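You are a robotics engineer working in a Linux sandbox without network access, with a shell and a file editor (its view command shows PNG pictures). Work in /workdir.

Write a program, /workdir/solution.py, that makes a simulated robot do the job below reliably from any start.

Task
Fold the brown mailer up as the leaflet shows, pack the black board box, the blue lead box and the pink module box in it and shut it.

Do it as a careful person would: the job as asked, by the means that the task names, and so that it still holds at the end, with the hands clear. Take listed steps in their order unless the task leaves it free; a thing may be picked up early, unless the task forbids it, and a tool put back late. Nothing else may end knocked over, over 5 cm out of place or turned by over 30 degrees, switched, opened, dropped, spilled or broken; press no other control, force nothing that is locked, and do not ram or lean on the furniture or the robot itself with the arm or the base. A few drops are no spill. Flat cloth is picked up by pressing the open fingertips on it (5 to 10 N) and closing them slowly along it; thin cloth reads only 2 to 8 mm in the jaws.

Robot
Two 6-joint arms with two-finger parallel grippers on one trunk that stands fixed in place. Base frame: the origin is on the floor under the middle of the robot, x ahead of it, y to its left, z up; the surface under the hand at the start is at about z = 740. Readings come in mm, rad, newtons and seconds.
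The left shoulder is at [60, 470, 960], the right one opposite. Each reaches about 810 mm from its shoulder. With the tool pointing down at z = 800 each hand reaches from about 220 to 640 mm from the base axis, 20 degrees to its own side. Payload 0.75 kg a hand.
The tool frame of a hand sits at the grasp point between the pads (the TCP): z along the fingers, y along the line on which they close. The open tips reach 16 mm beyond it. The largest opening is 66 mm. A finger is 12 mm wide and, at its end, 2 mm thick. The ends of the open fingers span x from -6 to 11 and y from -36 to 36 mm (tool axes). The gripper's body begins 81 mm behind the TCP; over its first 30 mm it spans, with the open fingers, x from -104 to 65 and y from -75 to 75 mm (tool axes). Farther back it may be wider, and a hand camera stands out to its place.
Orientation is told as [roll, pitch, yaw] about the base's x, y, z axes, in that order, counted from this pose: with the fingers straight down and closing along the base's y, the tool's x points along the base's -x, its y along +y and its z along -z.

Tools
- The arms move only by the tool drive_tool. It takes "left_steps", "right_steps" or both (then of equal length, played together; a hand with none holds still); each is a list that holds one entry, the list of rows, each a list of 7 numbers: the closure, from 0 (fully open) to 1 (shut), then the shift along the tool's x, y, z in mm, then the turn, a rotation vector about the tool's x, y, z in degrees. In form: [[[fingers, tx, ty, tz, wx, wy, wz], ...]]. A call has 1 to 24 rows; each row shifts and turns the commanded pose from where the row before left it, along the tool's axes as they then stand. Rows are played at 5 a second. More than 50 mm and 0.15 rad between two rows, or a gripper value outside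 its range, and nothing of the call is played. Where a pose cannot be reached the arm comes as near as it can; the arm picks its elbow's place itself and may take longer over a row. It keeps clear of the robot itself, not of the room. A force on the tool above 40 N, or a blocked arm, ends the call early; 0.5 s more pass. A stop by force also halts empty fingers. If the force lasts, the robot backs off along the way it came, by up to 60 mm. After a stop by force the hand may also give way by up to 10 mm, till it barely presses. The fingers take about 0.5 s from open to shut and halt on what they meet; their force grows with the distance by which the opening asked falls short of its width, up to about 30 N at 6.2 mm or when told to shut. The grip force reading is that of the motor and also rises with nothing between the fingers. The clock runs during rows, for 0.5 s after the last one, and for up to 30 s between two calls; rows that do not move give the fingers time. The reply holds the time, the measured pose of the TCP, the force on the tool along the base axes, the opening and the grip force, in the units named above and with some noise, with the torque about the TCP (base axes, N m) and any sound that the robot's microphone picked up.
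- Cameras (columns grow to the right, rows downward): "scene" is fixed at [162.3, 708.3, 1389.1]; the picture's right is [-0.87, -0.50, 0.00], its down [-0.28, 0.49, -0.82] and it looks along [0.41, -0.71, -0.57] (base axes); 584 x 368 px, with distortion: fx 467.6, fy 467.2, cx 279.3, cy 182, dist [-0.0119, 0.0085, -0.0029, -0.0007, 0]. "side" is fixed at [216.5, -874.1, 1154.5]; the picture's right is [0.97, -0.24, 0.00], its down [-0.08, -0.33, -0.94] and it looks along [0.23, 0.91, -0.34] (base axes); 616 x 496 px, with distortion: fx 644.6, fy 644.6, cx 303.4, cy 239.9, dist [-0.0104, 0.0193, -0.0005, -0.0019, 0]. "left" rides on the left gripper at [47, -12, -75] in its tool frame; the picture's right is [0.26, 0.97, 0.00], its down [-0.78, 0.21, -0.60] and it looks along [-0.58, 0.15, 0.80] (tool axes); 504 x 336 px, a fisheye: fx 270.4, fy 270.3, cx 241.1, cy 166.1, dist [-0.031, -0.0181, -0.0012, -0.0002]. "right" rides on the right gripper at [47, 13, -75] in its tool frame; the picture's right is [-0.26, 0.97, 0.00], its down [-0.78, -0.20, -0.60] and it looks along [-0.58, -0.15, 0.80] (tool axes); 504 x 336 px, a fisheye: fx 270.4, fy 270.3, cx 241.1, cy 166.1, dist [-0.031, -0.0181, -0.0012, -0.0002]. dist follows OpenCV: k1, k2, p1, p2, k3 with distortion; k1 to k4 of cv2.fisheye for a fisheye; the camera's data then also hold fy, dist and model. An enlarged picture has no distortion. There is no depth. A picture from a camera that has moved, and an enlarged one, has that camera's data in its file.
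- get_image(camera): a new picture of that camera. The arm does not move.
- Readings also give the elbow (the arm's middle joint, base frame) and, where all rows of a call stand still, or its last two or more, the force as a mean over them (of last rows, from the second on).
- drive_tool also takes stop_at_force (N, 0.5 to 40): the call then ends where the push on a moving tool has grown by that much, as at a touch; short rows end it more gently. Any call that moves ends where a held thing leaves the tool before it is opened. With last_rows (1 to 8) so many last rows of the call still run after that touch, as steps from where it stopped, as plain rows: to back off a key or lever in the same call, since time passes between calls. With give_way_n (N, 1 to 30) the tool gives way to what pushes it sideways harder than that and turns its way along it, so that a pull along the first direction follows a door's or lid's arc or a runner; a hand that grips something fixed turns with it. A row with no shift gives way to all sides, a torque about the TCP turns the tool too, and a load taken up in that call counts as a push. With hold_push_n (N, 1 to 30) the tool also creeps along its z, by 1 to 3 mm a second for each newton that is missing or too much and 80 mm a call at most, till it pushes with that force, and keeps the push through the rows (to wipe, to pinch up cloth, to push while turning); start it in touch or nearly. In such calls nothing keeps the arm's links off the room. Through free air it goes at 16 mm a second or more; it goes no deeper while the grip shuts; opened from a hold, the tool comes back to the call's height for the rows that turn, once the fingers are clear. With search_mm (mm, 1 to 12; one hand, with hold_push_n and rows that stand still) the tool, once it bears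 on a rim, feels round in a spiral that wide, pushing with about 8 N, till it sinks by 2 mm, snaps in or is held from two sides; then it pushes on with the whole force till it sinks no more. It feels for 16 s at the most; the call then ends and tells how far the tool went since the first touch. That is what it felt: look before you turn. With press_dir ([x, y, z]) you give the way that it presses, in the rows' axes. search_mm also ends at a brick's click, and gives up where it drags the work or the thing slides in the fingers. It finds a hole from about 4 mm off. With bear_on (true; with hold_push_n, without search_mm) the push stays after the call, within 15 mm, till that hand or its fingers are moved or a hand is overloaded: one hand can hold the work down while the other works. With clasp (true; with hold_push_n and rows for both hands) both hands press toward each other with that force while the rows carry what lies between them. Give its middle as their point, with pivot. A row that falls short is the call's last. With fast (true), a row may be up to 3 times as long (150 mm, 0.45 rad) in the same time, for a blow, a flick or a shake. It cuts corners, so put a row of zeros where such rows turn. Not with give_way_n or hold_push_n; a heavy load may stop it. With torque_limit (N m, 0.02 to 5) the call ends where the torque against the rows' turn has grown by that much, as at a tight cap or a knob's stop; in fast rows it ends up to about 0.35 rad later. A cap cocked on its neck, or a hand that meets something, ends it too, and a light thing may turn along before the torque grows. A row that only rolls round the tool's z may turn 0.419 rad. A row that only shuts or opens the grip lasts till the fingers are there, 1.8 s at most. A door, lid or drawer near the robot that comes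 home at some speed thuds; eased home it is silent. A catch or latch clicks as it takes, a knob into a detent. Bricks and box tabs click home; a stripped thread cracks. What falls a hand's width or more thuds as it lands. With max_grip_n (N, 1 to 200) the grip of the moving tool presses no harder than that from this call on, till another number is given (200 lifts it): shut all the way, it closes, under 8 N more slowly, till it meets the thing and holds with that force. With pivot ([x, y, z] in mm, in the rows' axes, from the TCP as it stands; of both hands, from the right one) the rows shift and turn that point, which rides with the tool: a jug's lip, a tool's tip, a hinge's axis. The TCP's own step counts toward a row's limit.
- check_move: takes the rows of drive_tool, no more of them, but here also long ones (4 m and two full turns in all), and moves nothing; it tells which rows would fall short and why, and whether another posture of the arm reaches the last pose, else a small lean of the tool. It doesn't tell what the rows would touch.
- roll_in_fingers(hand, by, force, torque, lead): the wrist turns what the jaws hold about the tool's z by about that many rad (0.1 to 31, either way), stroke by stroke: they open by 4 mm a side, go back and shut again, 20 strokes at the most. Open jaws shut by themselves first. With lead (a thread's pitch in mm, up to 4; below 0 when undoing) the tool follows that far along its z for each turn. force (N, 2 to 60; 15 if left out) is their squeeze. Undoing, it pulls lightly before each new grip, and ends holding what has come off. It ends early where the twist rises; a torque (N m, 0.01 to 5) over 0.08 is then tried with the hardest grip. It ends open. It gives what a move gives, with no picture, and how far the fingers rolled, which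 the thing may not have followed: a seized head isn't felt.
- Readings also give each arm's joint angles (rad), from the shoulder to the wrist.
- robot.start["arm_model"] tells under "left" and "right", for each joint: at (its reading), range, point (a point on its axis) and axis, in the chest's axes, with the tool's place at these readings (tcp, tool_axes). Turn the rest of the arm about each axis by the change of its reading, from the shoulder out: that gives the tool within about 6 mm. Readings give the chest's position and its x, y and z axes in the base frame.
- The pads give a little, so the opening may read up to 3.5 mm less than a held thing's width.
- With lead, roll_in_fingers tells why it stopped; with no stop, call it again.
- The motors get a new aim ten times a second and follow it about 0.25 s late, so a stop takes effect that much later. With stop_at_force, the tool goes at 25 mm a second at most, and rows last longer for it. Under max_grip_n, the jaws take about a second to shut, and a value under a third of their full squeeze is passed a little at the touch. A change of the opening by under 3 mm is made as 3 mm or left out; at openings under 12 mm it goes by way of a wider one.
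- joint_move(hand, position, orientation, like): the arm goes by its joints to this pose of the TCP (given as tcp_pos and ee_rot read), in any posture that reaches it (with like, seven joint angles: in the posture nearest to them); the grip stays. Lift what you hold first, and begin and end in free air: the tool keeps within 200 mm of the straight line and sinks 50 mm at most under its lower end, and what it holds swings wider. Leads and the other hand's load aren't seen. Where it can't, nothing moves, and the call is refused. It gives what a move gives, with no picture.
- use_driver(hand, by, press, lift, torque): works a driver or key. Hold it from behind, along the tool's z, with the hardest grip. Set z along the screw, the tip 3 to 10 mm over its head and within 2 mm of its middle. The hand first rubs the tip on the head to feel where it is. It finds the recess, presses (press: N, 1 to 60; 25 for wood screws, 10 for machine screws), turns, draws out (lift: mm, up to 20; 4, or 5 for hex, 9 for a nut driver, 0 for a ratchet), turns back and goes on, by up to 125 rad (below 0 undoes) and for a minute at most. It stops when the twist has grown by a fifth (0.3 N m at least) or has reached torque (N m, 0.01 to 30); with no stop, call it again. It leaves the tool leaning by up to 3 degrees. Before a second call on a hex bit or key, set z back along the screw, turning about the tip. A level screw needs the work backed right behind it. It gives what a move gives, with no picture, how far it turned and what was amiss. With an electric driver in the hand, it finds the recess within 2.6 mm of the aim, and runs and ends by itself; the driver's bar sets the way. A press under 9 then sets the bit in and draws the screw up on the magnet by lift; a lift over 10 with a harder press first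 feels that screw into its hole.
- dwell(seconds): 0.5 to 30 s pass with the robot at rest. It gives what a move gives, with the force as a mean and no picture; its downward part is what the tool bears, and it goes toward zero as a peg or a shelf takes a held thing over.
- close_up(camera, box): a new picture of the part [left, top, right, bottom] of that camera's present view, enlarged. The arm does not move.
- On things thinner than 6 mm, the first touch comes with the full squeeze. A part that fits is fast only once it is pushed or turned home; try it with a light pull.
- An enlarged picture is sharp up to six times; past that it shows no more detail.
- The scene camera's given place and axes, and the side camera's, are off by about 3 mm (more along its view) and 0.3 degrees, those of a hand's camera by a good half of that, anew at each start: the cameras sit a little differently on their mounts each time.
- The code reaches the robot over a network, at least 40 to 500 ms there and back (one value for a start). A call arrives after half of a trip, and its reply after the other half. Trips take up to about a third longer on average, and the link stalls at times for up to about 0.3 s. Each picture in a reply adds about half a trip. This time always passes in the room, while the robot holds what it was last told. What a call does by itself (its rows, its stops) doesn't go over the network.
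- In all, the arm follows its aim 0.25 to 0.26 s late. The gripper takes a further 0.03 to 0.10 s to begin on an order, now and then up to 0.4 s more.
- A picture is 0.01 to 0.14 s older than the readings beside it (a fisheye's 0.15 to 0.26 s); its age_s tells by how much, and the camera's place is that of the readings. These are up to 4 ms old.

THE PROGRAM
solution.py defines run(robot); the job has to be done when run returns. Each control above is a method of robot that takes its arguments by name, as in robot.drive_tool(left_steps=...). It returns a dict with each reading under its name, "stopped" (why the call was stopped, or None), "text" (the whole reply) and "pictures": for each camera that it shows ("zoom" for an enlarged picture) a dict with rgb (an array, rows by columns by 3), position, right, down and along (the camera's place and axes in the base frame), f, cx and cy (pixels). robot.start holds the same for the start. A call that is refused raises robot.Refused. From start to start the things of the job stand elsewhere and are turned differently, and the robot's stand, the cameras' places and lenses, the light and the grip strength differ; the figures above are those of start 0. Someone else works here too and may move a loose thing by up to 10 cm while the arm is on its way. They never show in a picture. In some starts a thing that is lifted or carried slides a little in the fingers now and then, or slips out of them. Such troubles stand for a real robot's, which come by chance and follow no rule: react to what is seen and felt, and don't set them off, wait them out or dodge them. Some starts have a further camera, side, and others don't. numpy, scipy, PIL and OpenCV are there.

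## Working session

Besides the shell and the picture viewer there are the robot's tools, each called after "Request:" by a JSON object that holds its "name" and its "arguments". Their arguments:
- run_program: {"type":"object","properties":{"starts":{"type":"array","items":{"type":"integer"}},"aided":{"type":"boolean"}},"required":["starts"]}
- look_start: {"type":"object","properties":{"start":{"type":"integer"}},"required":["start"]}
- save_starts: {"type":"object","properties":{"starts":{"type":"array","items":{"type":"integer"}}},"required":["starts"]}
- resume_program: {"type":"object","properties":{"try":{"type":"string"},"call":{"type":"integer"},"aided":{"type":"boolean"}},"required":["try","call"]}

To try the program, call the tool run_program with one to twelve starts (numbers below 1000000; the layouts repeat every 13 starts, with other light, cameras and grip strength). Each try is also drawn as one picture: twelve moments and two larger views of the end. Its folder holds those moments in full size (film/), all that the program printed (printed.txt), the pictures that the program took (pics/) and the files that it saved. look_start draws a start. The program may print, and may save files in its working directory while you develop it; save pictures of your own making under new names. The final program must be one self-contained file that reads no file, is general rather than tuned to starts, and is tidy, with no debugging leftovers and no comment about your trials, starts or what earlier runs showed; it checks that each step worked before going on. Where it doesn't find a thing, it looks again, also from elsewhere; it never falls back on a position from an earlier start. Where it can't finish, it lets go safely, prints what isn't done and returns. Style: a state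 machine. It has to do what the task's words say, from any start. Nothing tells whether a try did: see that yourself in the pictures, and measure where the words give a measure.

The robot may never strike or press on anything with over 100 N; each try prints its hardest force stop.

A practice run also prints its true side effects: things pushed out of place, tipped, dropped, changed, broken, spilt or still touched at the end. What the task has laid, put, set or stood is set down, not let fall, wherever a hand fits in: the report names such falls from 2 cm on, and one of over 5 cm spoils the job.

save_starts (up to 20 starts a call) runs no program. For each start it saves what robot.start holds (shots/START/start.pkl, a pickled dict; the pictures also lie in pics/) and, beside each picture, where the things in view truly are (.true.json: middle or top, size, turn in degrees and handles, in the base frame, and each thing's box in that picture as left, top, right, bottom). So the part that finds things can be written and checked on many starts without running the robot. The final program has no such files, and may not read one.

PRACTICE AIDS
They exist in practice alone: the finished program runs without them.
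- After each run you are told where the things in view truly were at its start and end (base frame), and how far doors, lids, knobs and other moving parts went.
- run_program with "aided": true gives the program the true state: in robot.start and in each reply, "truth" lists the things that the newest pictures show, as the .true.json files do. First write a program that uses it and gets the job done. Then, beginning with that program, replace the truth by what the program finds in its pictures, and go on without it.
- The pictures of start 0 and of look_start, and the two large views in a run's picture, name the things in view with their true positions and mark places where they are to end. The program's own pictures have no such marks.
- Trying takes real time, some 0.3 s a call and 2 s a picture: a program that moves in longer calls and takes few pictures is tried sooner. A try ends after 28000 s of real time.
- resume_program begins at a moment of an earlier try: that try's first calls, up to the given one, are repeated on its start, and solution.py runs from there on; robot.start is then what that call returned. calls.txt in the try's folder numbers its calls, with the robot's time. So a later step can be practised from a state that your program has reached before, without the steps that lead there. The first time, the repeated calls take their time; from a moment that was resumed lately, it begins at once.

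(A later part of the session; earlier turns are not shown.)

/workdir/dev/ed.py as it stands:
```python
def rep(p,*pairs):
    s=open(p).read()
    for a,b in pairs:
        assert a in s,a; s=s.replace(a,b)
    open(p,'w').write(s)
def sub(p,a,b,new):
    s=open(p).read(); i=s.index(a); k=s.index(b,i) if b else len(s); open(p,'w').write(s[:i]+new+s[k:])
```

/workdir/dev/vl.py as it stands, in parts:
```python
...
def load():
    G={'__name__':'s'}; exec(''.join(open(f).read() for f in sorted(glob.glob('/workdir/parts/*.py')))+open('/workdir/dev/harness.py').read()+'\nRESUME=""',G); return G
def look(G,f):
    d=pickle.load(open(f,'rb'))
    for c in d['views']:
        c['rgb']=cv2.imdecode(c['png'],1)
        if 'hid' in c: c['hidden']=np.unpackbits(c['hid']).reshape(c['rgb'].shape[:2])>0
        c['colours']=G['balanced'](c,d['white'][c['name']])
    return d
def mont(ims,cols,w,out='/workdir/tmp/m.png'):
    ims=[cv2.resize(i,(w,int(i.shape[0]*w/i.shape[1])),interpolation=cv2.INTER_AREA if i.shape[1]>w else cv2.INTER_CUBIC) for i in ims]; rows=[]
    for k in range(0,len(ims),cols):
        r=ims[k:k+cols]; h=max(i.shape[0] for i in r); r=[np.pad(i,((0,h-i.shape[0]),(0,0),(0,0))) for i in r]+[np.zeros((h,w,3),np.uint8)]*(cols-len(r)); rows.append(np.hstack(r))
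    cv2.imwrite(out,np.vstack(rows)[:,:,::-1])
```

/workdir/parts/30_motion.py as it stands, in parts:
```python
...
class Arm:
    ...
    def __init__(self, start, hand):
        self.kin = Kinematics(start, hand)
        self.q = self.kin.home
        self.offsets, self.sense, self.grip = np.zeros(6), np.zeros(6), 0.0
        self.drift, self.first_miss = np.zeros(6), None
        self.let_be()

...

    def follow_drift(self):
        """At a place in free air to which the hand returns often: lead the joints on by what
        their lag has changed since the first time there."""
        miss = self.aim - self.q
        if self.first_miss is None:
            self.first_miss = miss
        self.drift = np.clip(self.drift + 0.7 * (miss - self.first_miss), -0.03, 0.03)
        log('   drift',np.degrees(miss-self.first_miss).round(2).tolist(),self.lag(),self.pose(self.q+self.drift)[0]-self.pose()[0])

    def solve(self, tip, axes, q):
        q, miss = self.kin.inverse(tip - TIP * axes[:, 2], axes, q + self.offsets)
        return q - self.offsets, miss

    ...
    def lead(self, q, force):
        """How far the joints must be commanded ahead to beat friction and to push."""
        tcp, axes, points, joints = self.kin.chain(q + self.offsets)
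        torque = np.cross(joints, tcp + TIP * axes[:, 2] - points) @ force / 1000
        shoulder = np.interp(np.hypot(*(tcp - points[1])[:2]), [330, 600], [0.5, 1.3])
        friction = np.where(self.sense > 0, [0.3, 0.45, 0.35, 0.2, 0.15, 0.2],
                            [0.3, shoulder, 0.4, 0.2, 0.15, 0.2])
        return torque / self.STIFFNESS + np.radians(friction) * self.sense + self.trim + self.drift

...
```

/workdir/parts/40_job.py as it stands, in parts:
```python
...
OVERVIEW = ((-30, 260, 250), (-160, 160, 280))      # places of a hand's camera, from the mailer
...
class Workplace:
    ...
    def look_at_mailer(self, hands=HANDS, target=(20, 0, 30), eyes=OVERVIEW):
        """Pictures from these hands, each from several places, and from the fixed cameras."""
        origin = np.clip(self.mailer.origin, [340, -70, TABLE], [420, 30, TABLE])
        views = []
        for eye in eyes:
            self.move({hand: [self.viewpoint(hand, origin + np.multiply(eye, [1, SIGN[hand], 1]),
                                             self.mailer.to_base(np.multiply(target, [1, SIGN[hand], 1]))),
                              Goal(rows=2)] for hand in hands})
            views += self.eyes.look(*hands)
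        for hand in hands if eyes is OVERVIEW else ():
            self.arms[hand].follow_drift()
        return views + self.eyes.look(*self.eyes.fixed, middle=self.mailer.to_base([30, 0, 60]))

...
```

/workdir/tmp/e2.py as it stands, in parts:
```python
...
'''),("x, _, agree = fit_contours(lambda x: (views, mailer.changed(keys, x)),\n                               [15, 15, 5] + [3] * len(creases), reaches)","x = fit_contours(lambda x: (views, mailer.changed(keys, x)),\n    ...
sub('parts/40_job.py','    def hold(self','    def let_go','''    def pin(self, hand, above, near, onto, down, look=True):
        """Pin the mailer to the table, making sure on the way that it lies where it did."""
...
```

```bash
cd /workdir; cat parts/60_pack.py; cat dev/ed.py; cat dev/lastlook.py; cat dev/vl.py; cat dev/lg.sh
```

```text
class Packing(Workplace):
    """The steps that move the three boxes."""

    def grasp_of(self, item):
        """The best way to take a box across its width: (ease, pitch, heading)."""
        if self.is_inside(item):
            twist = wrap(item.heading - self.mailer.heading, 180)
            return 0, 16, self.mailer.heading + np.clip(twist, -15, 15)
        arm, options = self.arms[item.hand], []
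        for twist in (0, -14, 14, 180):
            for pitch in (16, 22):
                heading = self.bearing(item.hand, item.centre)
                heading += wrap(item.heading - heading, 180) + twist
                axes = turn(UP, heading) @ attitude(item.hand, 0, 0, pitch, 180)
                motor = item.centre + axes @ [-104, 0, -97]
                ease = min(motor[0] - 180, 20, *(arm.ease(item.centre + z * UP, axes) for z in (0, 100)))
                options.append((ease - (pitch - 16) / 2 - min(abs(twist), 16) / 3, pitch, heading))
        return max(options)

    def at_item(self, item, height, **more):
        """The goal of the grasp, with the fingertips this high over what the box lies on."""
        _, pitch, heading = item.grasp
        point = item.centre + turn(UP, heading) @ [-GRIP_OFFSET, 0, 0]
        return Goal(np.array([*point[:2], item.floor + height]),
                    turn(UP, heading) @ attitude(item.hand, 0, 0, pitch, 180), **more)

    def bearing(self, hand, point):
        """The direction in which a point lies from a hand's shoulder."""
        x, y, _ = point - self.arms[hand].kin.points[0]
        return np.degrees(np.arctan2(y, x))

    def draw_nearer(self, item):
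        """Slide a box that lies far off, or hard by the mailer, toward the shoulder."""
        hand = item.hand
        outward = turn(UP, self.bearing(hand, item.centre))
        way = unit([0, 0.6 * SIGN[hand], 0] - outward[:, 0])
        ahead = min(5, item.size[1] / 2 - 0.85 * item.size[2])      # so that it does not tip
        top = item.centre + item.size[2] / 2 * UP + ahead * way
        self.move({hand: [Goal(top + 80 * UP - 60 * outward[:, 0], outward @ attitude(hand, 0, 0, 34),
                               grip=1.0), Goal(top + 14 * UP)]}, settle=True)
        self.move({hand: [Goal(top + UP, pace=5), Goal(force=-4 * UP, rows=2),
                          Goal(top + UP + 90 * way, outward @ attitude(hand, 0, 0, 24),
                               force=way - 4 * UP, pace=10)]})
        self.let_go(hand)
        item.centre += 90 * way

    def close_in(self, name):
        """Bring the open hand just over a box, looking anew on the way; gives the box."""
        item, height = self.items[name], 110
        for _ in range(7):
            hand = item.hand
            item.grasp = self.grasp_of(item)
            inside = self.is_inside(item)
            if not inside and (item.grasp[0] < 0 or self.is_inside(item, 55)):
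                self.draw_nearer(item)
                item.grasp = self.grasp_of(item)
            if inside and height == 110:
                self.move({hand: [self.gate(hand)]})
            self.move({hand: [self.at_item(item, height, grip=0.0), Goal(rows=1)]}, settle=True)
            views = self.eyes.look(hand); note(self,'hover',name,height,titem(self,name,0),views=views)
            seen = find_in_tray(views, self.mailer, name) if inside else find_item(views, name)
            shift = np.linalg.norm(seen.centre - item.centre) if seen else np.inf
            twist = wrap(seen.heading - item.heading, 180) if seen else 0
            if height < 110 and shift < 8 and abs(twist) < 7:
                seen.hand, seen.grasp = hand, item.grasp
                return seen
            height = seen.size[2] + 14 if shift < 25 and abs(twist) < 25 else 110
            if height == 110:
                self.move({hand: [Goal(shift=(TABLE + 110 - self.arms[hand].pose()[0][2]) * UP)]})
            if inside and height == 110:
                self.move({hand: [self.gate(hand)]})
            self.items[name] = seen
            self.find_items()
            item = self.items[name]
        raise Trouble(f"the {name} box does not stay in sight")

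    def sink(self, hand, goal, **options):
        """Go down to a goal, aiming off by the lag so far; gives how far the hand was held up."""
        lag = self.arms[hand].lag()
        goal.shift = goal.shift - lag
        self.move({hand: [goal, Goal(rows=1)]}, **options)
        say(self,hand,'lower')
        return self.arms[hand].lag()[2] - max(lag[2], -4)

    def lower(self, hand, goals, **options):
        """Go down by stages; if the hand is held up and bears on something, come up again."""
        for goal in goals:
            if self.sink(hand, goal, **options) > 5 and self.body.load(hand) > 4:
                self.move({hand: [Goal(shift=30 * UP, pace=10)]}, **options)
                raise Trouble("something is in the way of the hand")

    def pick(self, name):
        """Take a box, unless it is held already, and lift it just off the table."""
        if self.held:
            return
        item = self.close_in(name)
        hand = item.hand
        self.move({hand: [self.at_item(item, item.size[2] + 6)]}, settle=True)
        self.lower(hand, [self.at_item(item, z, pace=6) for z in (item.size[2] - 8, item.grip_height)])
        self.move({hand: [self.at_item(item, item.grip_height)]}, settle=True)
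        self.move({hand: [Goal(grip=1.0, rows=7)]}, max_grip_n=18)
        say(self,hand,'picked')
        self.held = item
        self.check_grip()
        self.move({hand: [Goal(shift=12 * UP, pace=6)]}, carrying=True)
        self.check_grip()

    def check_grip(self):
        item = self.held
        if not -5 < self.body.gap(item.hand) - item.size[1] < 8:
            self.items[item.name] = self.held = None
            raise Trouble(f"the {item.name} box is not in the fingers")

    def carry(self, height, *goals):
        """Lift the box that is held this far over the table, and take it along the goals."""
        hand = self.held.hand
        rise = TABLE + self.held.grip_height + height - self.arms[hand].pose()[0][2]
        self.move({hand: [Goal(shift=max(rise, 0) * UP), *goals]}, settle=True, carrying=True)
        self.check_grip()

    def set_down(self, goal, room):
        """Lower the box that is held till it stands, and open the fingers by this much."""
        hand = self.held.hand
        for z in (6, 1, -4):
            goal.shift, goal.pace = z * UP, 3
            if self.sink(hand, goal, carrying=True) > 2.5:
                break
        self.check_grip()
        self.held = None
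        self.move({hand: [Goal(grip=max(0, 1 - (self.body.gap(hand) + room) / 66), rows=4),
                          Goal(shift=30 * UP, pace=8), Goal(shift=55 * UP)]}, max_grip_n=200)

    def in_the_way(self):
        """The boxes that lie where the hands or the mailer will pass, the outermost first."""
        found = [item for item in self.items.values()
                 if (SIGN[item.hand] * (item.corners()[:, 1] - WORK_AREA[item.hand])).min() < 0]
        return sorted(found, key=lambda item: -abs(item.centre[1]))

    def parking_for(self, item):
        """The nearest bare place beside the work area, and whether the way to it is free."""
        others = np.array([other.centre for other in self.items.values() if other.name != item.name])
        edge, options = WORK_AREA[item.hand], []
        for x in range(310, 560, 15):
            for beyond in (55, 70):
                place = np.array([x, edge + SIGN[item.hand] * beyond, item.centre[2]])
                under = (np.abs(TABLE_MAP - place)[..., :2] < [55, 45]).all(-1)
                room = np.linalg.norm(others - place, axis=1).min()
                way = np.linalg.norm(np.linspace(item.centre, place, 12)[:, None] - others, axis=2).min()
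                cost = (np.linalg.norm(place - item.centre) + 900 * (1 - self.bare[under].mean())
                        + 10 * max(0, 120 - room) + 150 * (way < 95))
                options.append((cost, tuple(place), way >= 95))
        return min(options)[1:]

    def park(self):
        """Set the box that is held aside."""
        item = self.held
        (x, y, _), free = self.parking_for(item)
        hand, pitch = item.hand, item.grasp[1]
        places = []
        for askew in range(-150, 181, 30):
            place = Item(item.name, x, y, self.bearing(hand, np.array([x, y, 0])) + askew, item.size)
            place.grasp = (0, pitch, place.heading)
            goal = self.at_item(place, 20)
            places.append((min(20, self.arms[hand].ease(goal.point, goal.axes))
                           - abs(wrap(place.heading - item.grasp[2])) / 20
                           - 15 * abs(sind(place.heading)), askew, place))
        place = max(places)[2]
        height = np.clip(self.arms[hand].pose()[0][2] - TABLE - item.grip_height, 16 if free else 46, 90)
        self.carry(height, self.at_item(place, item.grip_height + height, pace=20),
                   self.at_item(place, item.grip_height + 14))
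        self.set_down(self.at_item(place, item.grip_height), 16)
        self.items[item.name] = place

    def put(self, v):
        """Set the box that is held on the mailer's floor."""
        item = self.held
        hand, (_, pitch, heading) = item.hand, item.grasp
        pose = (SIGN[hand] * wrap(heading - item.heading, 180), 0, pitch, 180)

        def at(z, **more):
            return self.at(hand, MIDDLE_U - GRIP_OFFSET, SIGN[hand] * v, z + item.grip_height, pose, **more)

        self.carry(80, self.at(hand, -30, 190, 80 + item.grip_height, pose),
                   at(80), at(70, pace=8))
        self.glance()
        self.lower(hand, [at(z, pace=8) for z in (58, 45, 32, 16)], carrying=True)
        self.set_down(at(CARD), 8)
        x, y, _ = self.mailer.to_base([MIDDLE_U, v, 0])
        self.items[item.name] = (find_in_tray(self.eyes.look(hand), self.mailer, item.name)
                                 or Item(item.name, x, y, self.mailer.heading, item.size, TABLE + CARD))
        self.move({hand: [self.aside(hand)]})

    def spread(self, hand):
        """Open the fingers between the two outer boxes, to make room for the third."""
        def at(z, **more):
            return self.at(hand, MIDDLE_U + 3, SIGN[hand] * PACKING["pink"], z, (0, 0, 15, 180), **more)

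        self.move({hand: [self.gate(hand, grip=1.0), at(110)]})
        self.glance()
        self.move({hand: [at(55)]}, settle=True)
        self.lower(hand, [at(z, pace=8) for z in (43, 32, 11)])
        self.move({hand: [*(Goal(grip=grip) for grip in np.linspace(0.9, 0.36, 11)), Goal(rows=2),
                          Goal(grip=0.7, rows=2), at(110, pace=20), self.gate(hand)]})


class Closing(Workplace):
    """The steps that shut the lid."""

    def hold_contents(self, hand):
        """Pin the mailer through the box in its middle."""
        self.pin(hand, [self.gate(hand, grip=1.0), self.at(hand, -30, 20, 110, (0, 20, 22, 195))],
                 [self.at(hand, -8, 5, 52)], self.at(hand, -8, 5, 38, pace=6), LIGHT_HOLD)

    def leave_contents(self, hand):
        self.move({hand: [Goal(force=np.zeros(3), rows=2), Goal(shift=10 * UP, pace=5),
                          self.at(hand, -35, 20, 95), self.at(hand, -70, 210, 130, (0, 15, 10, 190)),
                          self.at(hand, -60, 220, 140, (0, 20))]})

    def fold_wing(self, hand, bend):
        """Sweep a wing round with the shut fingertips, coming from the side. The lid gives way
        at first, and the fingers follow it."""
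        start, lid = self.angle(hand, "wing"), self.angle(hand, "lid")

        def face(a, reach=39, off=0, push=0.0, **more):
            point = (LID_U + 47, WING_V + reach, np.interp(a, [0, 70, 110], [-7, -3, -3]) - off)
            angles = {"wing": a, "lid": lid + push * np.interp(a, [60, 100], [6, 0])}
            goal = self.on(hand, "wing", point, angles, None, (0, 0, push), grip=1.0, **more)
            yaw = np.interp(a, [0, 70, 150], [-26, -8, 12])
            goal.axes = self.mailer.axes @ attitude(hand, yaw, 76, 0, -72)
            return goal

        self.move({hand: [face(start, 100, 16), face(start, 39, 16)]}, settle=True)
        say(self,hand,f'wing from {start:.0f}'); see(self,'wing0',size=400,at=(0,0,100),cam='scene')
        self.move({hand: [face(a, push=np.interp(a - start, [0, 18], [0.3, 1.3]))
                          for a in np.linspace(start, bend, 28)]})
        self.wait(SETTING_TIME); say(self,hand,'swept'); see(self,'wing',size=400,at=(0,0,100),cam='scene')
        self.mailer.angles[hand + " wing"] = 90
        self.move({hand: [*(face(a) for a in range(140, 79, -10)), face(80, off=70)]})

    def from_front(self, pitch, lean=18):
        """The right hand's axes, closing across the lid's creases and swung toward the robot."""
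        return self.mailer.axes @ turn([0, -1, 0], pitch) @ attitude("right", 0, lean, 0, -90)

    def crease_tuck(self):
        """Take the tuck flap by its edge and bend it forward while the lid stays upright."""
        def held(lid, tuck, reach=32, slack=0, **more):
            return self.on("right", "tuck", (TUCK_U + reach, 40, CARD / 2), {"lid": lid, "tuck": tuck},
                           axes=self.from_front(lid + tuck + slack), **more)

        lid, tuck = self.mailer.angles["lid"], self.mailer.angles["tuck"]
        self.move({"right": [self.at("right", -10, 200, 260, (0, 30, 0, -90), grip=0.4),
                             held(lid, tuck, 68, slack=8)]}, settle=True)
        self.move({"right": [held(lid, tuck, pace=10)]}, settle=True)
        self.move({"right": [Goal(grip=1.0, rows=4)]})
        say(self,'right','grasp')
        if self.body.gap("right") < 0.8:
            raise Trouble("the tuck flap is not in the fingers")
        self.move({"right": [held(1, tuck, pace=5),
                             *(held(1, a, slack=min(a - tuck, 3)) for a in np.arange(tuck + 3, 94, 3))]})
        self.wait(SETTING_TIME)
        say(self,'right','tuck'); see(self,'bent',size=400,at=(0,0,100),cam='scene')
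        self.mailer.angles.update({"lid": 3, "tuck": 57})
        self.move({"right": [*(held(1, a) for a in range(90, 54, -6)), Goal(grip=0.6, rows=3),
                             held(1, 54, 75, pace=15)]})

    def tuck_in(self):
        """Get the ridge between lid and tuck flap into the jaws and lead the flap into the box;
        then the rear finger alone presses the lid home."""
        def by_flap(lid, tuck, reach, pitch, back, down, off=0):
            goal = self.on("right", "tuck", (TUCK_U + reach, 10, -off), {"lid": lid, "tuck": tuck},
                           axes=self.from_front(pitch, np.interp(lid, [0, 40], [24, 10])),
                           finger=-20.5, grip=1 - 41 / 66)
            goal.force = self.mailer.axes @ [back / 2, 0, -down / 1.35]
            return goal

        def by_lid(lid, gap, pitch, back, down):
            goal = self.on("right", "lid", (TUCK_U - 38, 10, 0), {"lid": lid},
                           axes=self.from_front(pitch, 10), finger=gap / 2, grip=1 - gap / 66)
            goal.force = self.mailer.axes @ [back / 2, 0, -down / 1.35]
            return goal

        def follow(place, *stations):
            for first, last in zip(stations, stations[1:]):
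                goals = [place(*station) for station in np.linspace(first, last, 8)[1:]]
                self.move({"right": goals, "left": [Goal(force=-LIGHT_HOLD * UP - goal.force * [1, 1, 0])
                                                    for goal in goals]})
                say(self,'right',finger=-20.5); see(self,str(last),size=350,at=(0,0,70),cam='scene',save=last[0]>44)
                if self.arms["right"].lag()[2] > 7:
                    raise Trouble("the lid is held up")

        lid = np.clip(self.mailer.angles["lid"], 0, 10)
        start = (lid, 55, 38, 0, 0, 0)
        self.move({"right": [by_flap(lid, 55, 38, 8, 0, 0, off=45), by_flap(*start, off=10)]}, settle=True)
        follow(by_flap, start, (10, 75, 38, 0, -1.5, 3.5), (22, 95, 38, 0, 0, 5.5),
               (35, 116, 37, 3, 0.5, 6), (52, 120, 38, 22, 1.5, 5.5), (70, 118, 38, 38, 3, 4.5))
        follow(by_lid, (70, 41, 38, 3, 4.5), (73, 56, 0, -1, 4), (92, 60, -6, 0, 10))
        self.wait(SETTING_TIME)
        self.mailer.angles.update({"lid": 90, "tuck": 89})
        self.let_go(*HANDS)
def rep(p,*pairs):
    s=open(p).read()
    for a,b in pairs:
        assert a in s,a; s=s.replace(a,b)
    open(p,'w').write(s)
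def sub(p,a,b,new):
    s=open(p).read(); i=s.index(a); k=s.index(b,i) if b else len(s); open(p,'w').write(s[:i]+new+s[k:])
import sys,glob,cv2,numpy as np,os
# the hand pictures of the last look with the lid open, and the last look of all
rows=[]
for d in sys.argv[1:]:
    f=sorted(glob.glob(d+'/pics/*_right.png'),key=lambda p:int(os.path.basename(p).split('_')[0]))
    l=sorted(glob.glob(d+'/pics/*_left.png'),key=lambda p:int(os.path.basename(p).split('_')[0]))
    ims=[cv2.resize(cv2.imread(p),(378,252)) for p in (f[-4],f[-3],f[-1],l[-1])]
    cv2.putText(ims[0],d.split('start')[-1],(5,25),0,0.9,(0,255,255),2)
    rows.append(np.hstack(ims))
cv2.imwrite('/workdir/tmp/m.png',np.vstack(rows))
# helpers for saved looks
import sys,glob,pickle,numpy as np,cv2
def load():
    G={'__name__':'s'}; exec(''.join(open(f).read() for f in sorted(glob.glob('/workdir/parts/*.py')))+open('/workdir/dev/harness.py').read()+'\nRESUME=""',G); return G
def look(G,f):
    d=pickle.load(open(f,'rb'))
    for c in d['views']:
        c['rgb']=cv2.imdecode(c['png'],1)
        if 'hid' in c: c['hidden']=np.unpackbits(c['hid']).reshape(c['rgb'].shape[:2])>0
        c['colours']=G['balanced'](c,d['white'][c['name']])
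    return d
def mont(ims,cols,w,out='/workdir/tmp/m.png'):
    ims=[cv2.resize(i,(w,int(i.shape[0]*w/i.shape[1])),interpolation=cv2.INTER_AREA if i.shape[1]>w else cv2.INTER_CUBIC) for i in ims]; rows=[]
    for k in range(0,len(ims),cols):
        r=ims[k:k+cols]; h=max(i.shape[0] for i in r); r=[np.pad(i,((0,h-i.shape[0]),(0,0),(0,0))) for i in r]+[np.zeros((h,w,3),np.uint8)]*(cols-len(r)); rows.append(np.hstack(r))
    cv2.imwrite(out,np.vstack(rows)[:,:,::-1])
#!/bin/bash
# lg.sh run from to
grep -v "^     [0-9]\|^      l \|   find\|^table\|lower\|^     down" /workdir/runs/$1/log.txt | awk -v a="MARK $2" -v b="MARK ${3:-zzz}" 'index($0,a){p=1} index($0,b){p=0} p' | sed 's/; the commanded pose is now the measured one//; s/ (the readings are from.*//' | cut -c1-${W:-150}
```

```bash
cd /workdir; cat > tmp/e1.py <<'EOF'
import sys; sys.path.insert(0,'dev')
from ed import *
rep('parts/30_motion.py',("        self.drift, self.first_miss = np.zeros(6), None\n",""),(" + self.trim + self.drift"," + self.trim"))
sub('parts/30_motion.py',"    def follow_drift(self):","    def solve(self","")
rep('parts/40_job.py',("""        for hand in hands if eyes is OVERVIEW else ():
            self.arms[hand].follow_drift()
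""",""))
EOF
python3 tmp/e1.py; grep -n drift parts/*; sed -n 1,264p parts/10_geometry.py | sed -n 95,264p; cat dev/harness.py | head -150
```

```text
    def forward(self, q):
        return self.chain(q)[:2]

    def inverse(self, p, rot, q):
        """The joint angles nearest to q for a pose, and the miss in mm."""
        q = np.array(q, float)
        for _ in range(40):
            here, axes_now, points, axes = self.chain(q)
            miss = np.r_[p - here, 200 * to_rotvec(rot @ axes_now.T)]
            if np.abs(miss).max() < 0.02:
                break
            jac = np.vstack([np.cross(axes, here - points).T, 200 * axes.T])
            step = np.linalg.solve(jac.T @ jac + 4 * np.eye(6), jac.T @ miss)
            step *= min(1.0, 0.4 / (np.abs(step).max() + 1e-12))
            q = np.clip(q + step, self.limits[:, 0] + 0.03, self.limits[:, 1] - 0.03)
        return q, float(np.linalg.norm(miss))


# ---------------------------------------------------------------- the mailer
# Its frame lies on the table under the middle of the floor panel: u toward the
# lid, v to the left, z up. Panels are given as they lie in the flat blank.

CARD = 3.0
WALL_U, WALL_V = 56.5, 103.2
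EAR_V, RIM_V, INNER_V, EDGE_V = 100.0, 161.4, 168.0, 225.0
LID_U, TUCK_U, WING_V = 114.5, 224.5, 91.5


def mirrored(half):
    return half + [(u, -v) for u, v in half[::-1] if v]


def make_panels():
    """name: (parent, a point of the crease, its axis, outline)."""
    panels = {
        "floor": (None, None, None, mirrored([(-WALL_U, WALL_V), (WALL_U, WALL_V)])),
        "front": ("floor", (-WALL_U, 0), (0, 1), mirrored(
            [(-104, 0), (-107, 7.4), (-114.5, 10.5), (-114.5, 100.5), (-WALL_U, 100.5)])),
        "back": ("floor", (WALL_U, 0), (0, -1), mirrored([(WALL_U, 100.5), (LID_U, 100.5)])),
        "lid": ("back", (LID_U, 0), (0, -1), mirrored([(LID_U, 93), (225.5, 93)])),
        "tuck": ("lid", (TUCK_U, 0), (0, -1), mirrored(
            [(TUCK_U, 88.5), (255, 88.5), (263, 87), (270.5, 82), (275.5, 75), (277, 66)])),
    }
    ear = [(59.5, EAR_V), (59.5, 149), (64, 153), (97, 153), (111, 128), (112.5, EAR_V)]
    wing = [(116, WING_V), (116, 95), (122, 108), (132, 120), (146, 132), (162, 141),
            (201, 141), (218.5, WING_V)]
    for side, s in SIGN.items():
        for name, parent, crease, outline in (
                ("front ear", "front", EAR_V, [(-u, v) for u, v in ear]),
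                ("back ear", "back", EAR_V, ear),
                ("wing", "lid", WING_V, wing),
                ("outer", "floor", WALL_V,
                 [(-57.5, WALL_V), (-57.5, RIM_V + 1), (57.5, RIM_V + 1), (57.5, WALL_V)]),
                ("rim", side + " outer", RIM_V,
                 [(-54, RIM_V), (-54, INNER_V), (54, INNER_V), (54, RIM_V)]),
                ("inner", side + " rim", INNER_V,
                 [(-54, INNER_V), (-51.5, EDGE_V), (-40, EDGE_V), (-38, 228), (-21, 228),
                  (-19, EDGE_V), (19, EDGE_V), (21, 228), (38, 228), (40, EDGE_V),
                  (51.5, EDGE_V), (54, INNER_V)])):
            panels[f"{side} {name}"] = (
                parent, (0, s * crease), (s, 0), [(u, s * v) for u, v in outline])
    return panels


PANELS = make_panels()
CREASES = [name for name in PANELS if name != "floor"]
PLACE = ("x", "y", "heading")


def sided(hand, name):
    """The full name of a panel, on that hand's side where there are two."""
    return name if name in PANELS else f"{hand} {name}"


def border_samples(outline, step):
    """Points along an outline and the outward normals there."""
    poly = np.array(outline, float)
    nxt = np.roll(poly, -1, 0)
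    sense = np.sign((poly[:, 0] * nxt[:, 1] - poly[:, 1] * nxt[:, 0]).sum())
    points, normals = [], []
    for a, b in zip(poly, nxt):
        length = np.linalg.norm(b - a)
        if length < 8:
            continue
        t = (b - a) / length
        n = max(1, int((length - 3) // step))
        for d in (np.arange(n) + 0.5) / n * (length - 3) + 1.5:
            points.append([*(a + t * d), CARD / 2])
            normals.append([sense * t[1], -sense * t[0], 0])
    return np.array(points), np.array(normals)


def dense_outline(outline, step=12.0):
    poly = np.array(outline, float)
    pieces = [np.linspace(a, b, int(np.linalg.norm(b - a) // step) + 1, endpoint=False)
              for a, b in zip(poly, np.roll(poly, -1, 0))]
    flat = np.vstack(pieces)
    return np.c_[flat, np.full(len(flat), CARD / 2)]


BORDERS = {name: border_samples(panel[3], 5.0) for name, panel in PANELS.items()}
OUTLINES = {name: dense_outline(panel[3]) for name, panel in PANELS.items()}


class Mailer:
    """Where the mailer lies and how far each crease is folded, in mm and degrees."""

    def __init__(self, x, y, heading, angles=None, z=TABLE):
        self.x, self.y, self.z, self.heading = x, y, z, heading
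        self.angles = dict(angles or dict.fromkeys(CREASES, 0.0))

    @property
    def origin(self):
        return np.array([self.x, self.y, self.z])

    @property
    def axes(self):
        return turn(UP, self.heading)

    def to_base(self, p):
        return self.origin + np.asarray(p, float) @ self.axes.T

    def to_local(self, p):
        return (np.asarray(p, float) - self.origin) @ self.axes

    def changed(self, keys=(), steps=()):
        """A copy with steps added to its place or to its creases."""
        other = Mailer(self.x, self.y, self.heading, self.angles, self.z)
        for key, step in zip(keys, steps):
            if key in other.angles:
                other.angles[key] += step
            else:
                setattr(other, key, getattr(other, key) + step)
        return other

    def supposing(self, angles):
        other = self.changed()
        other.angles.update(angles)
        return other

    def frames(self):
        """For each panel the rotation and shift that take blank points to the base frame."""
        frames = {"floor": (self.axes, self.origin)}
        for name in CREASES:
            parent, point, axis, _ = PANELS[name]
            rot, shift = frames[parent]
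            fold = turn([*axis, 0], self.angles[name])
            point = np.array([*point, CARD / 2])
            frames[name] = (rot @ fold, shift + rot @ (point - fold @ point))
        return frames


# ---------------------------------------------------------------- the boxes to pack

SIZES = {"black": (74.0, 50.0, 19.0), "blue": (80.0, 46.0, 21.0), "pink": (56.0, 42.0, 34.0)}


class Item:
    """A box that lies flat; heading is that of its long side."""

    def __init__(self, name, x, y, heading, size=None, floor=TABLE):
        self.name, self.heading, self.size = name, heading, size or SIZES[name]
        self.floor, self.centre = floor, np.array([x, y, floor + self.size[2] / 2])
        self.grip_height = max(5.0, self.size[2] - 16)
        self.hand, self.grasp = "left" if y > 0 else "right", None

    def corners(self):
        spans = np.array([(a, b, 0) for a in (-0.5, 0.5) for b in (-0.5, 0.5)]) * self.size
        return (self.centre + spans @ turn(UP, self.heading).T)[:, :2]


# ======== development harness
import pickle, base64, zlib, copy, os, time, traceback
DRY=False
np.set_printoptions(precision=1, suppress=True, linewidth=170)
def log(*a):
    if not DRY:
        with open('log.txt','a') as f: print(*a,file=f)
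class Tap:
    def __init__(s, robot, n=0): s._r=robot; s.n=n; s.start=robot.start; s.Refused=robot.Refused; s.truth={}; s.fresh={}; s.film=0; s.t=0
    def __getattr__(s, k):
        def f(**kw):
            r=getattr(s._r,k)(**kw); s.n+=1; s.t=r.get('time',s.t)
            if k=='dwell': s.fresh={}
            if r.get('truth'): s.truth={t['name']:t for t in r['truth']}; s.fresh.update(s.truth)
            if k=='drive_tool':
                extra=[l for l in r['text'].split('\n') if l and not l.startswith(('left_','right_','chest','time','left joints','right joints','stops so far'))]
                if extra: log('   !',s.n,[e[:150] for e in extra])
            return r
        return f
def short(n): return ''.join(w[0] for w in n.split()).upper() if ' ' in n else n
TN={'brown mailer '+k:v for k,v in {'front wall':'front','back wall':'back','lid':'lid','tuck flap':'tuck'}.items()}
for _s in HANDS:
    for k,v in {'front ear':'front ear','back ear':'back ear','outer wall':'outer','wall top':'rim','inner wall':'inner','lid wing':'wing','wing':'wing'}.items(): TN[f'brown mailer {_s} {k}']=f'{_s} {v}'
CEN={'back':(85.3,0),'lid':(169.5,0),'tuck':(249,0),'front':(-85.3,0)}
for _s,_g in SIGN.items(): CEN.update({f'{_s} {k}':(u,_g*v) for k,(u,v) in {'back ear':(84.5,124.5),'front ear':(-84.5,124.5),'wing':(168,115),'outer':(0,132.3),'rim':(0,164.7),'inner':(0,196.3)}.items()})
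def infer(A,T,m):
    C={TN.get(n,n):np.array(t['centre']) for n,t in T.items() if 'now' in t}
    def chain(n): return [] if n=='floor' else [n]+chain(PANELS[n][0])
    miss=sorted({k for n in C if n in CEN for k in chain(n)}-set(A))
    if not miss: return
    def res(x):
        f=Mailer(*m['centre'][:2],m['yaw']+90,{**dict.fromkeys(CREASES,0),**{k:v for k,v in A.items() if k in CEN},**dict(zip(miss,x))},m['centre'][2]-1.5).frames()
        return np.concatenate([f[n][0]@[*CEN[n],1.5]+f[n][1]-c for n,c in C.items() if n in CEN]+[x*.003])
    A.update(zip(miss,least_squares(res,np.full(len(miss),50.)).x))
def true_state(T):
    m=T.get('brown mailer'); A={TN[n]:t['now'] for n,t in T.items() if 'now' in t and n in TN}
    if m: infer(A,T,m)
    return m,A
def told(m,A): return f"{(*m['centre'],wrap(m['yaw']+90),m['tilt']) if m else None} "+' '.join(f"{short(n)}={a:.0f}" for n,a in sorted(A.items()) if abs(a)>2.5)
def see(j, tag='', at=(0,0,50), size=520, cam='side', save=True):
    tap=j.body.robot
    if DRY or not AIDED or not SEE: return
    if cam not in j.cams: cam='scene'
    c=j.cams[cam]; d=j.mailer.to_base(at)-c['position']; z=d@c['along']
    u=c['cx']+c['f']*(d@c['right'])/z; v=c['cy']+c['f']*(d@c['down'])/z; w=c['f']*size/z/2; H,W=c['shape']; h=w*H/W
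    try: p=tap.close_up(camera=cam,box=[int(b) for b in [max(0,u-w),max(0,v-h),min(W,u+w),min(H,v+h)]])['pictures']['zoom']
    except tap.Refused: return
    if save: cv2.imwrite(f's{tap.film:02d}.png',p['rgb'][:,:,::-1]); tap.film+=1
    log('  T',tap.film-1 if save else '',tag,told(*true_state(tap.truth)))
def say(j, hand, tag='', finger=0.):
    a=j.arms[hand]; p,R=a.pose(); M=j.mailer.axes
    log('    ',tag,hand[0],j.mailer.to_local(p+R[:,1]*finger*SIGN[hand]),'lag',a.lag()@M,'F',np.array(j.body.reply[hand+'_ft_force'])@M,'gap',j.body.gap(hand))
def packed(views): return [dict({k:v for k,v in c.items() if k not in('rgb','colours','hidden')},**({'hid':np.packbits(c['hidden'])} if 'hidden' in c else {}),png=cv2.imencode('.png',c['rgb'])[1]) for c in views]
def note(j,tag,*a,views=None,**more):
    log(tag,*a); tap=j.body.robot
    if views and not DRY: pickle.dump(dict(tag=tag,views=packed(views),white=j.eyes.white,truth=dict(tap.fresh),mailer=vars(j.mailer),job=plain(j),**more),open(f'look{tap.n:04d}.pk','wb'))
def plain(o):
    if isinstance(o,(Body,Eyes,Arm,Kinematics,Mailer,Job,Item)): return ('@',type(o).__name__,{k:plain(v) for k,v in vars(o).items() if k not in('robot','move') and not(k in('arms','body') and isinstance(o,Eyes)) and not(k=='arms' and isinstance(o,Job))})
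    if isinstance(o,dict): return {k:plain(v) for k,v in o.items() if k not in('pictures','rgb','colours','truth')}
    return o
def revive(o):
    if isinstance(o,tuple) and len(o)==3 and isinstance(o[0],str) and o[0]=='@':
        c=globals()[o[1]]; x=c.__new__(c); vars(x).update(revive(o[2])); return x
    if isinstance(o,dict): return {k:revive(v) for k,v in o.items()}
    return o
class Stop(Exception): pass
UNTIL=None
def mark(j, state):
    n=j.body.robot.n; tag='_'.join(str(s if isinstance(s,str) else s[0]) for s in state)+str(j.tried(*state)+1)
    if not DRY: pickle.dump((n,dict(job=plain(j),state=state)),open(f'mark_{tag}.pk','wb')); log('MARK',tag,n,f't={j.body.robot.t:.0f}')
    j.trail=getattr(j,'trail',[])+[tag]
    if UNTIL and tag.startswith(UNTIL): raise Stop(tag)
def oops(j,e):
    log('TROUBLE',e,[f.name for f in traceback.extract_tb(e.__traceback__)][1:])
    if DRY: raise e
def before(j,views,creases):
    tap=j.body.robot
    if DRY: return
    tap.seen=dict(tap.fresh); tap.fresh={}
    pickle.dump(dict(tag='LOOK',views=packed(views),white=j.eyes.white,truth=tap.seen,mailer=copy.deepcopy(vars(j.mailer)),creases=list(creases)),open(f'look{tap.n:04d}.pk','wb'))
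def after(j,creases):
    tap=j.body.robot; m=j.mailer
    if DRY: return
    t,A=true_state(tap.seen); e=''
    if t: e=f"err {m.x-t['centre'][0]:.1f} {m.y-t['centre'][1]:.1f} {wrap(m.heading-t['yaw']-90):.1f}"
    log('LOOK',tap.n,f'{m.x:.0f} {m.y:.0f} {m.heading:.1f}',e,*[f"{short(c)}={m.angles[c]:.0f}"+(f"({A[c]:.0f})" if c in A else '') for c in creases],'|',*[f"{short(n)}={a:.0f}" for n,a in sorted(A.items()) if abs(a)>2.5 and n not in creases and abs(a-m.angles[n])>3])
    if t and j.tried('pack','black'):
        tm=Mailer(*t['centre'][:2],t['yaw']+90); log('  items',*[f"{n.split()[0]} {tm.to_local(i['centre'])} {wrap(i['yaw']-tm.heading,180):.0f} t{i['tilt']}" for n,i in tap.seen.items() if n.split()[0] in SIZES and 'box' in n and abs(tm.to_local(i['centre'])[1])<110])
def inbox(j,hand,name):
    if not DRY: vs=j.eyes.look(hand); note(j,'inbox',name,titem(j,name),views=vs); find_item(vs,name)
def run(robot):
    j=begin(robot); t=time.time(); j.trail=[]
    try:
        failed=j.work(STATE)
        if failed: j.give_up(failed)
        else: print('ALL DONE')
    except Stop: pass
    print(' '.join(t for t in j.trail if not t.endswith('1') and not t.startswith('centre')),'..',j.trail[-1]); log('real',time.time()-t)
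STATE=('survey',)
def begin(robot):
    global AIDED,STATE
    AIDED='truth' in robot.start or bool(RESUME)
    if RESUME:
        n,st=pickle.loads(zlib.decompress(base64.b64decode(RESUME))); j=revive(st['job']); STATE=st['state']; tap=Tap(robot,n)
        j.body.robot=j.eyes.robot=tap; j.arms=j.eyes.arms=j.body.arms; j.move=j.body.move; j.eyes.body=j.body; j.packed=set(j.packed); j.pinning=None
        for i in j.items.values():
            if i and not hasattr(i,'floor'): i.floor=TABLE
        return j
    j=Job(Tap(robot)); j.cams={k:dict({a:b for a,b in v.items() if a!='rgb'},shape=v['rgb'].shape[:2]) for k,v in robot.start['pictures'].items()}
    return j
SEE=False; AIDED=True
def titem(j,name,_=0):
    for n,t in j.body.robot.truth.items():
        if n.startswith(name): return 'true',t['centre'],t['yaw'],t['tilt']
```

```bash
cd /workdir; ls runs/112_start132/*.pk | head -30; W=190 bash dev/lg.sh 112_start132 ears_right1 side_wall_right2 | head -60; ls runs | tail -30 | tr '\n' ' '; ls runs/*/look*.pk | wc -l
```

```text
runs/112_start132/look0027.pk
runs/112_start132/look0032.pk
runs/112_start132/look0037.pk
runs/112_start132/look0041.pk
runs/112_start132/look0068.pk
runs/112_start132/look0073.pk
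runs/112_start132/look0100.pk
runs/112_start132/look0105.pk
runs/112_start132/look0113.pk
runs/112_start132/look0129.pk
runs/112_start132/look0134.pk
runs/112_start132/look0142.pk
runs/112_start132/look0158.pk
runs/112_start132/look0163.pk
runs/112_start132/look0172.pk
runs/112_start132/look0192.pk
runs/112_start132/look0197.pk
runs/112_start132/look0205.pk
runs/112_start132/look0222.pk
runs/112_start132/look0256.pk
runs/112_start132/look0261.pk
runs/112_start132/look0270.pk
runs/112_start132/look0286.pk
runs/112_start132/look0291.pk
runs/112_start132/look0297.pk
runs/112_start132/look0322.pk
runs/112_start132/look0327.pk
runs/112_start132/look0336.pk
runs/112_start132/look0352.pk
runs/112_start132/look0359.pk
MARK ears_right1 352 t=586
GLANCE
   glance 0 153968 153968
GLANCE
   glance 0 144394 144394
   drift [-0.16, 0.22, -0.49, 0.2, -0.11, -0.12] [-2.6  2.8  1.7] [2.8 0.6 1.8]
   drift [0.11, -0.19, 0.15, 0.23, 0.01, -0.26] [ 2.3 -4.2 -3.2] [ 0.9 -2.2 -0.4]
LOOK 396 408 -19 2.5 err 6.6 -2.4 0.5 front=82(83) back=90(89) RFE=181(-23) RBE=171(-29) |
MARK ears_left1 396 t=693
GLANCE
   glance 0 152275 152275
GLANCE
   glance 0 143451 143451
   drift [0.4, -0.0, -0.29, -0.51, 0.38, 0.65] [2.  2.5 2.6] [ 1.4 -0.5  2.4]
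   drift [0.05, -0.42, 0.09, -0.5, 0.29, 0.59] [ 1.7 -2.7 -4.3] [ 0.3 -3.1  0.8]
LOOK 441 410 -17 2.4 err 6.8 -2.4 0.4 front=89(89) back=89(87) LFE=92(93) LBE=93(92) | RBE=-29 RFE=-23
MARK centre_3983 441 t=809
GLANCE
   glance 0 142714 142714
GLANCE
   glance 4 137024 133126
     drew l [ -3.7 189.8   4.1] lag [ 0.  -3.   3.1] F [ 5.  -1.1  4.9] gap 0.0
     drew r [ -14.3 -200.3    5.5] lag [ 5.7 -3.4  4.5] F [5.8 2.1 7.2] gap 0.0
   drift [0.14, 0.07, 0.01, -0.09, 0.52, 0.21] [2.2 0.4 5.1] [-0.1 -0.1  1.4]
   drift [0.17, 0.0, -0.24, -0.45, 0.32, 0.85] [ 1.4 -4.5 -3.4] [-0.  -2.7  1.2]
LOOK 468 403 -23 1.2 err 6.4 -2.2 0.2 | RBE=-29 RFE=-23
MARK side_wall_right1 468 t=848
GLANCE
   glance 0 148173 148173
GLANCE
   glance 0 129040 129040
     met 2.7 r [  -0.7 -222.8    2.5] lag [-0.3  2.2  0.9] F [ 3.  -4.1 -0.8] gap 66.0
     Z lifted r [  -1.  -217.1   37.4] lag [ 0.  -5.4 -2.4] F [ -1.4 -10.    2.2] gap 66.0
     Z more r [  -0.3 -213.9   41.1] lag [ 0.7 -4.9 -1.8] F [-0.8 -8.8  2. ] gap 66.0
LOOK 499 403 -21 1.1 err 6.6 -2.5 0.1 RO=1(0) RR=-1(-0) RI=16(16) | RBE=-29 RFE=-23
     free r [   0.  -166.5   40.2] lag [ 0.   0.  -0.5] F [-0.3 -0.2  0. ] gap 65.9
     near r [   4.  -105.6   74.4] lag [ 4.  -4.9 -2.3] F [-2.9 -6.4  2.4] gap 66.0
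     bent r [  1.8 -90.3  58.4] lag [ 0.6 -3.6 -2.3] F [-4.3 -1.6 10.9] gap 64.5
LOOK 519 402 -23 1.2 err 6.5 -3.5 0.2 RO=46(45) RR=72(67) RI=12(18) | back=83 front=83 RFE=-52
     before r [ -10.8 -135.3   92.9] lag [-0.8 -0.5 -0.5] F [-0.4  0.  -2.5] gap 65.9
     rolled r [ -7.1 -69.6  51.7] lag [  2.7 -11.8  -7.3] F [-3.  -2.7  1.2] gap 53.2
     low r [ -3.2 -74.7  18.9] lag [ 3.7 -9.7 -5.2] F [-2.3 -2.9  1.8] gap 41.0
     pinch r [  -8.  -101.2   23.8] lag [ 1.6 -1.4 -3.3] F [ 1.1  4.4 -4.4] gap 8.9
   ! 529 ['heard: click, click']
     slid r [  -9.1 -100.2    6. ] lag [ 0.5 -0.5 -4. ] F [2.1 6.3 8.2] gap 9.3
   ! 530 ['heard: click, click']
     seat r [ -6.3 -98.4  42.1] lag [ -1.3 -12.4 -18.9] F [-2.3 -0.3  1.8] gap 0.0
   drift [-0.5, 0.12, -0.5, 0.42, 0.72, -0.48] [-2.4  0.1  2.3] [1.7 0.5 2.3]
   drift [0.08, -0.2, -0.26, -0.05, 0.26, -0.11] [ 1.  -4.9 -5.3] [-0.2 -2.   3.1]
LOOK 549 403 -25 0.6 err 6.6 -4.0 0.6 RO=45(42) front=82(82) back=84(82) | RBE=-37 RFE=-32 RI=54 RR=76
096_start125 097_start113 098_start125 099_start125 100_start125 101_start113 102_start125 103_start113 104_start124 104_start126 104_start127 104_start128 104_start129 104_start130 104_start131 104_start132 104_start133 104_start134 104_start135 104_start136 105_start130 105_start134 106_start130 107_start134 108_start113 109_start125 110_start134 111_start130 112_start132 112_start134 2805
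```

```bash
cd /workdir; W=190 bash dev/lg.sh 112_start132 back_wall1 ears_right1 | grep "LOOK\|MARK\|TROUBLE"; sed -n 350,397p runs/112_start132/calls.txt | cut -c1-170
```

```text
MARK back_wall1 192 t=245
LOOK 222 330 -24 3.5 err 5.9 -3.2 0.5 front=15(17) | RW=35
LOOK 256 336 -19 2.8 err 6.2 -2.5 -0.2 front=17(18) back=89(145) lid=6(7) LBE=-36(-36) LW=-0(0) RBE=-36(-36) RW=-6(-6) |
MARK centre_3981 256 t=401
LOOK 286 388 -21 -1.7 err 6.3 -3.0 0.3 |
MARK front_wall1 286 t=449
LOOK 322 403 -23 4.6 err 6.0 -3.3 0.6 front=96(96) back=89(88) LFE=-40(-40) RFE=-39(-40) |
MARK centre_3982 322 t=545
LOOK 352 402 -24 1.3 err 6.0 -2.8 0.3 |
350 586.2 s get_image
351 586.5 s close_up
352 586.6 s close_up
353 593.9 s drive_tool
354 596.9 s drive_tool
355 598.0 s drive_tool
356 598.1 s get_image
357 598.3 s get_image
358 598.5 s close_up
359 598.8 s close_up
360 601.6 s drive_tool
361 602.4 s drive_tool
362 603.2 s drive_tool
363 604.9 s drive_tool
364 605.0 s get_image
365 605.3 s get_image
366 605.5 s close_up
367 605.7 s close_up
368 609.2 s drive_tool
369 612.1 s drive_tool
370 612.9 s drive_tool
371 613.8 s drive_tool
372 614.6 s drive_tool
373 620.1 s drive_tool
374 621.4 s drive_tool
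375 637.0 s dwell
376 639.9 s drive_tool
377 642.4 s drive_tool
378 643.2 s drive_tool
379 644.0 s drive_tool
380 645.1 s drive_tool
381 650.6 s drive_tool
382 651.8 s drive_tool
383 667.4 s dwell
384 670.3 s drive_tool
385 673.7 s drive_tool
386 679.3 s drive_tool
387 684.8 s drive_tool
388 686.8 s drive_tool
389 690.5 s drive_tool
390 690.7 s get_image
391 690.9 s get_image
392 693.0 s drive_tool
393 693.2 s get_image
394 693.4 s get_image
395 693.6 s close_up
396 693.8 s close_up
397 710.0 s drive_tool
```

```bash
cd /workdir; cat > tmp/v1.py <<'EOF'
import sys; sys.path.insert(0,'dev')
from vl import *
G=load()
ims=[]
for f in ('runs/112_start132/look0352.pk','runs/112_start132/look0396.pk'):
    d=look(G,f)
    ims+= [c['rgb'] for c in d['views'] if c['name'] in('right','side','scene')][:3]
mont(ims,3,504)
EOF
python3 tmp/v1.py
```

```text
(no output)
```

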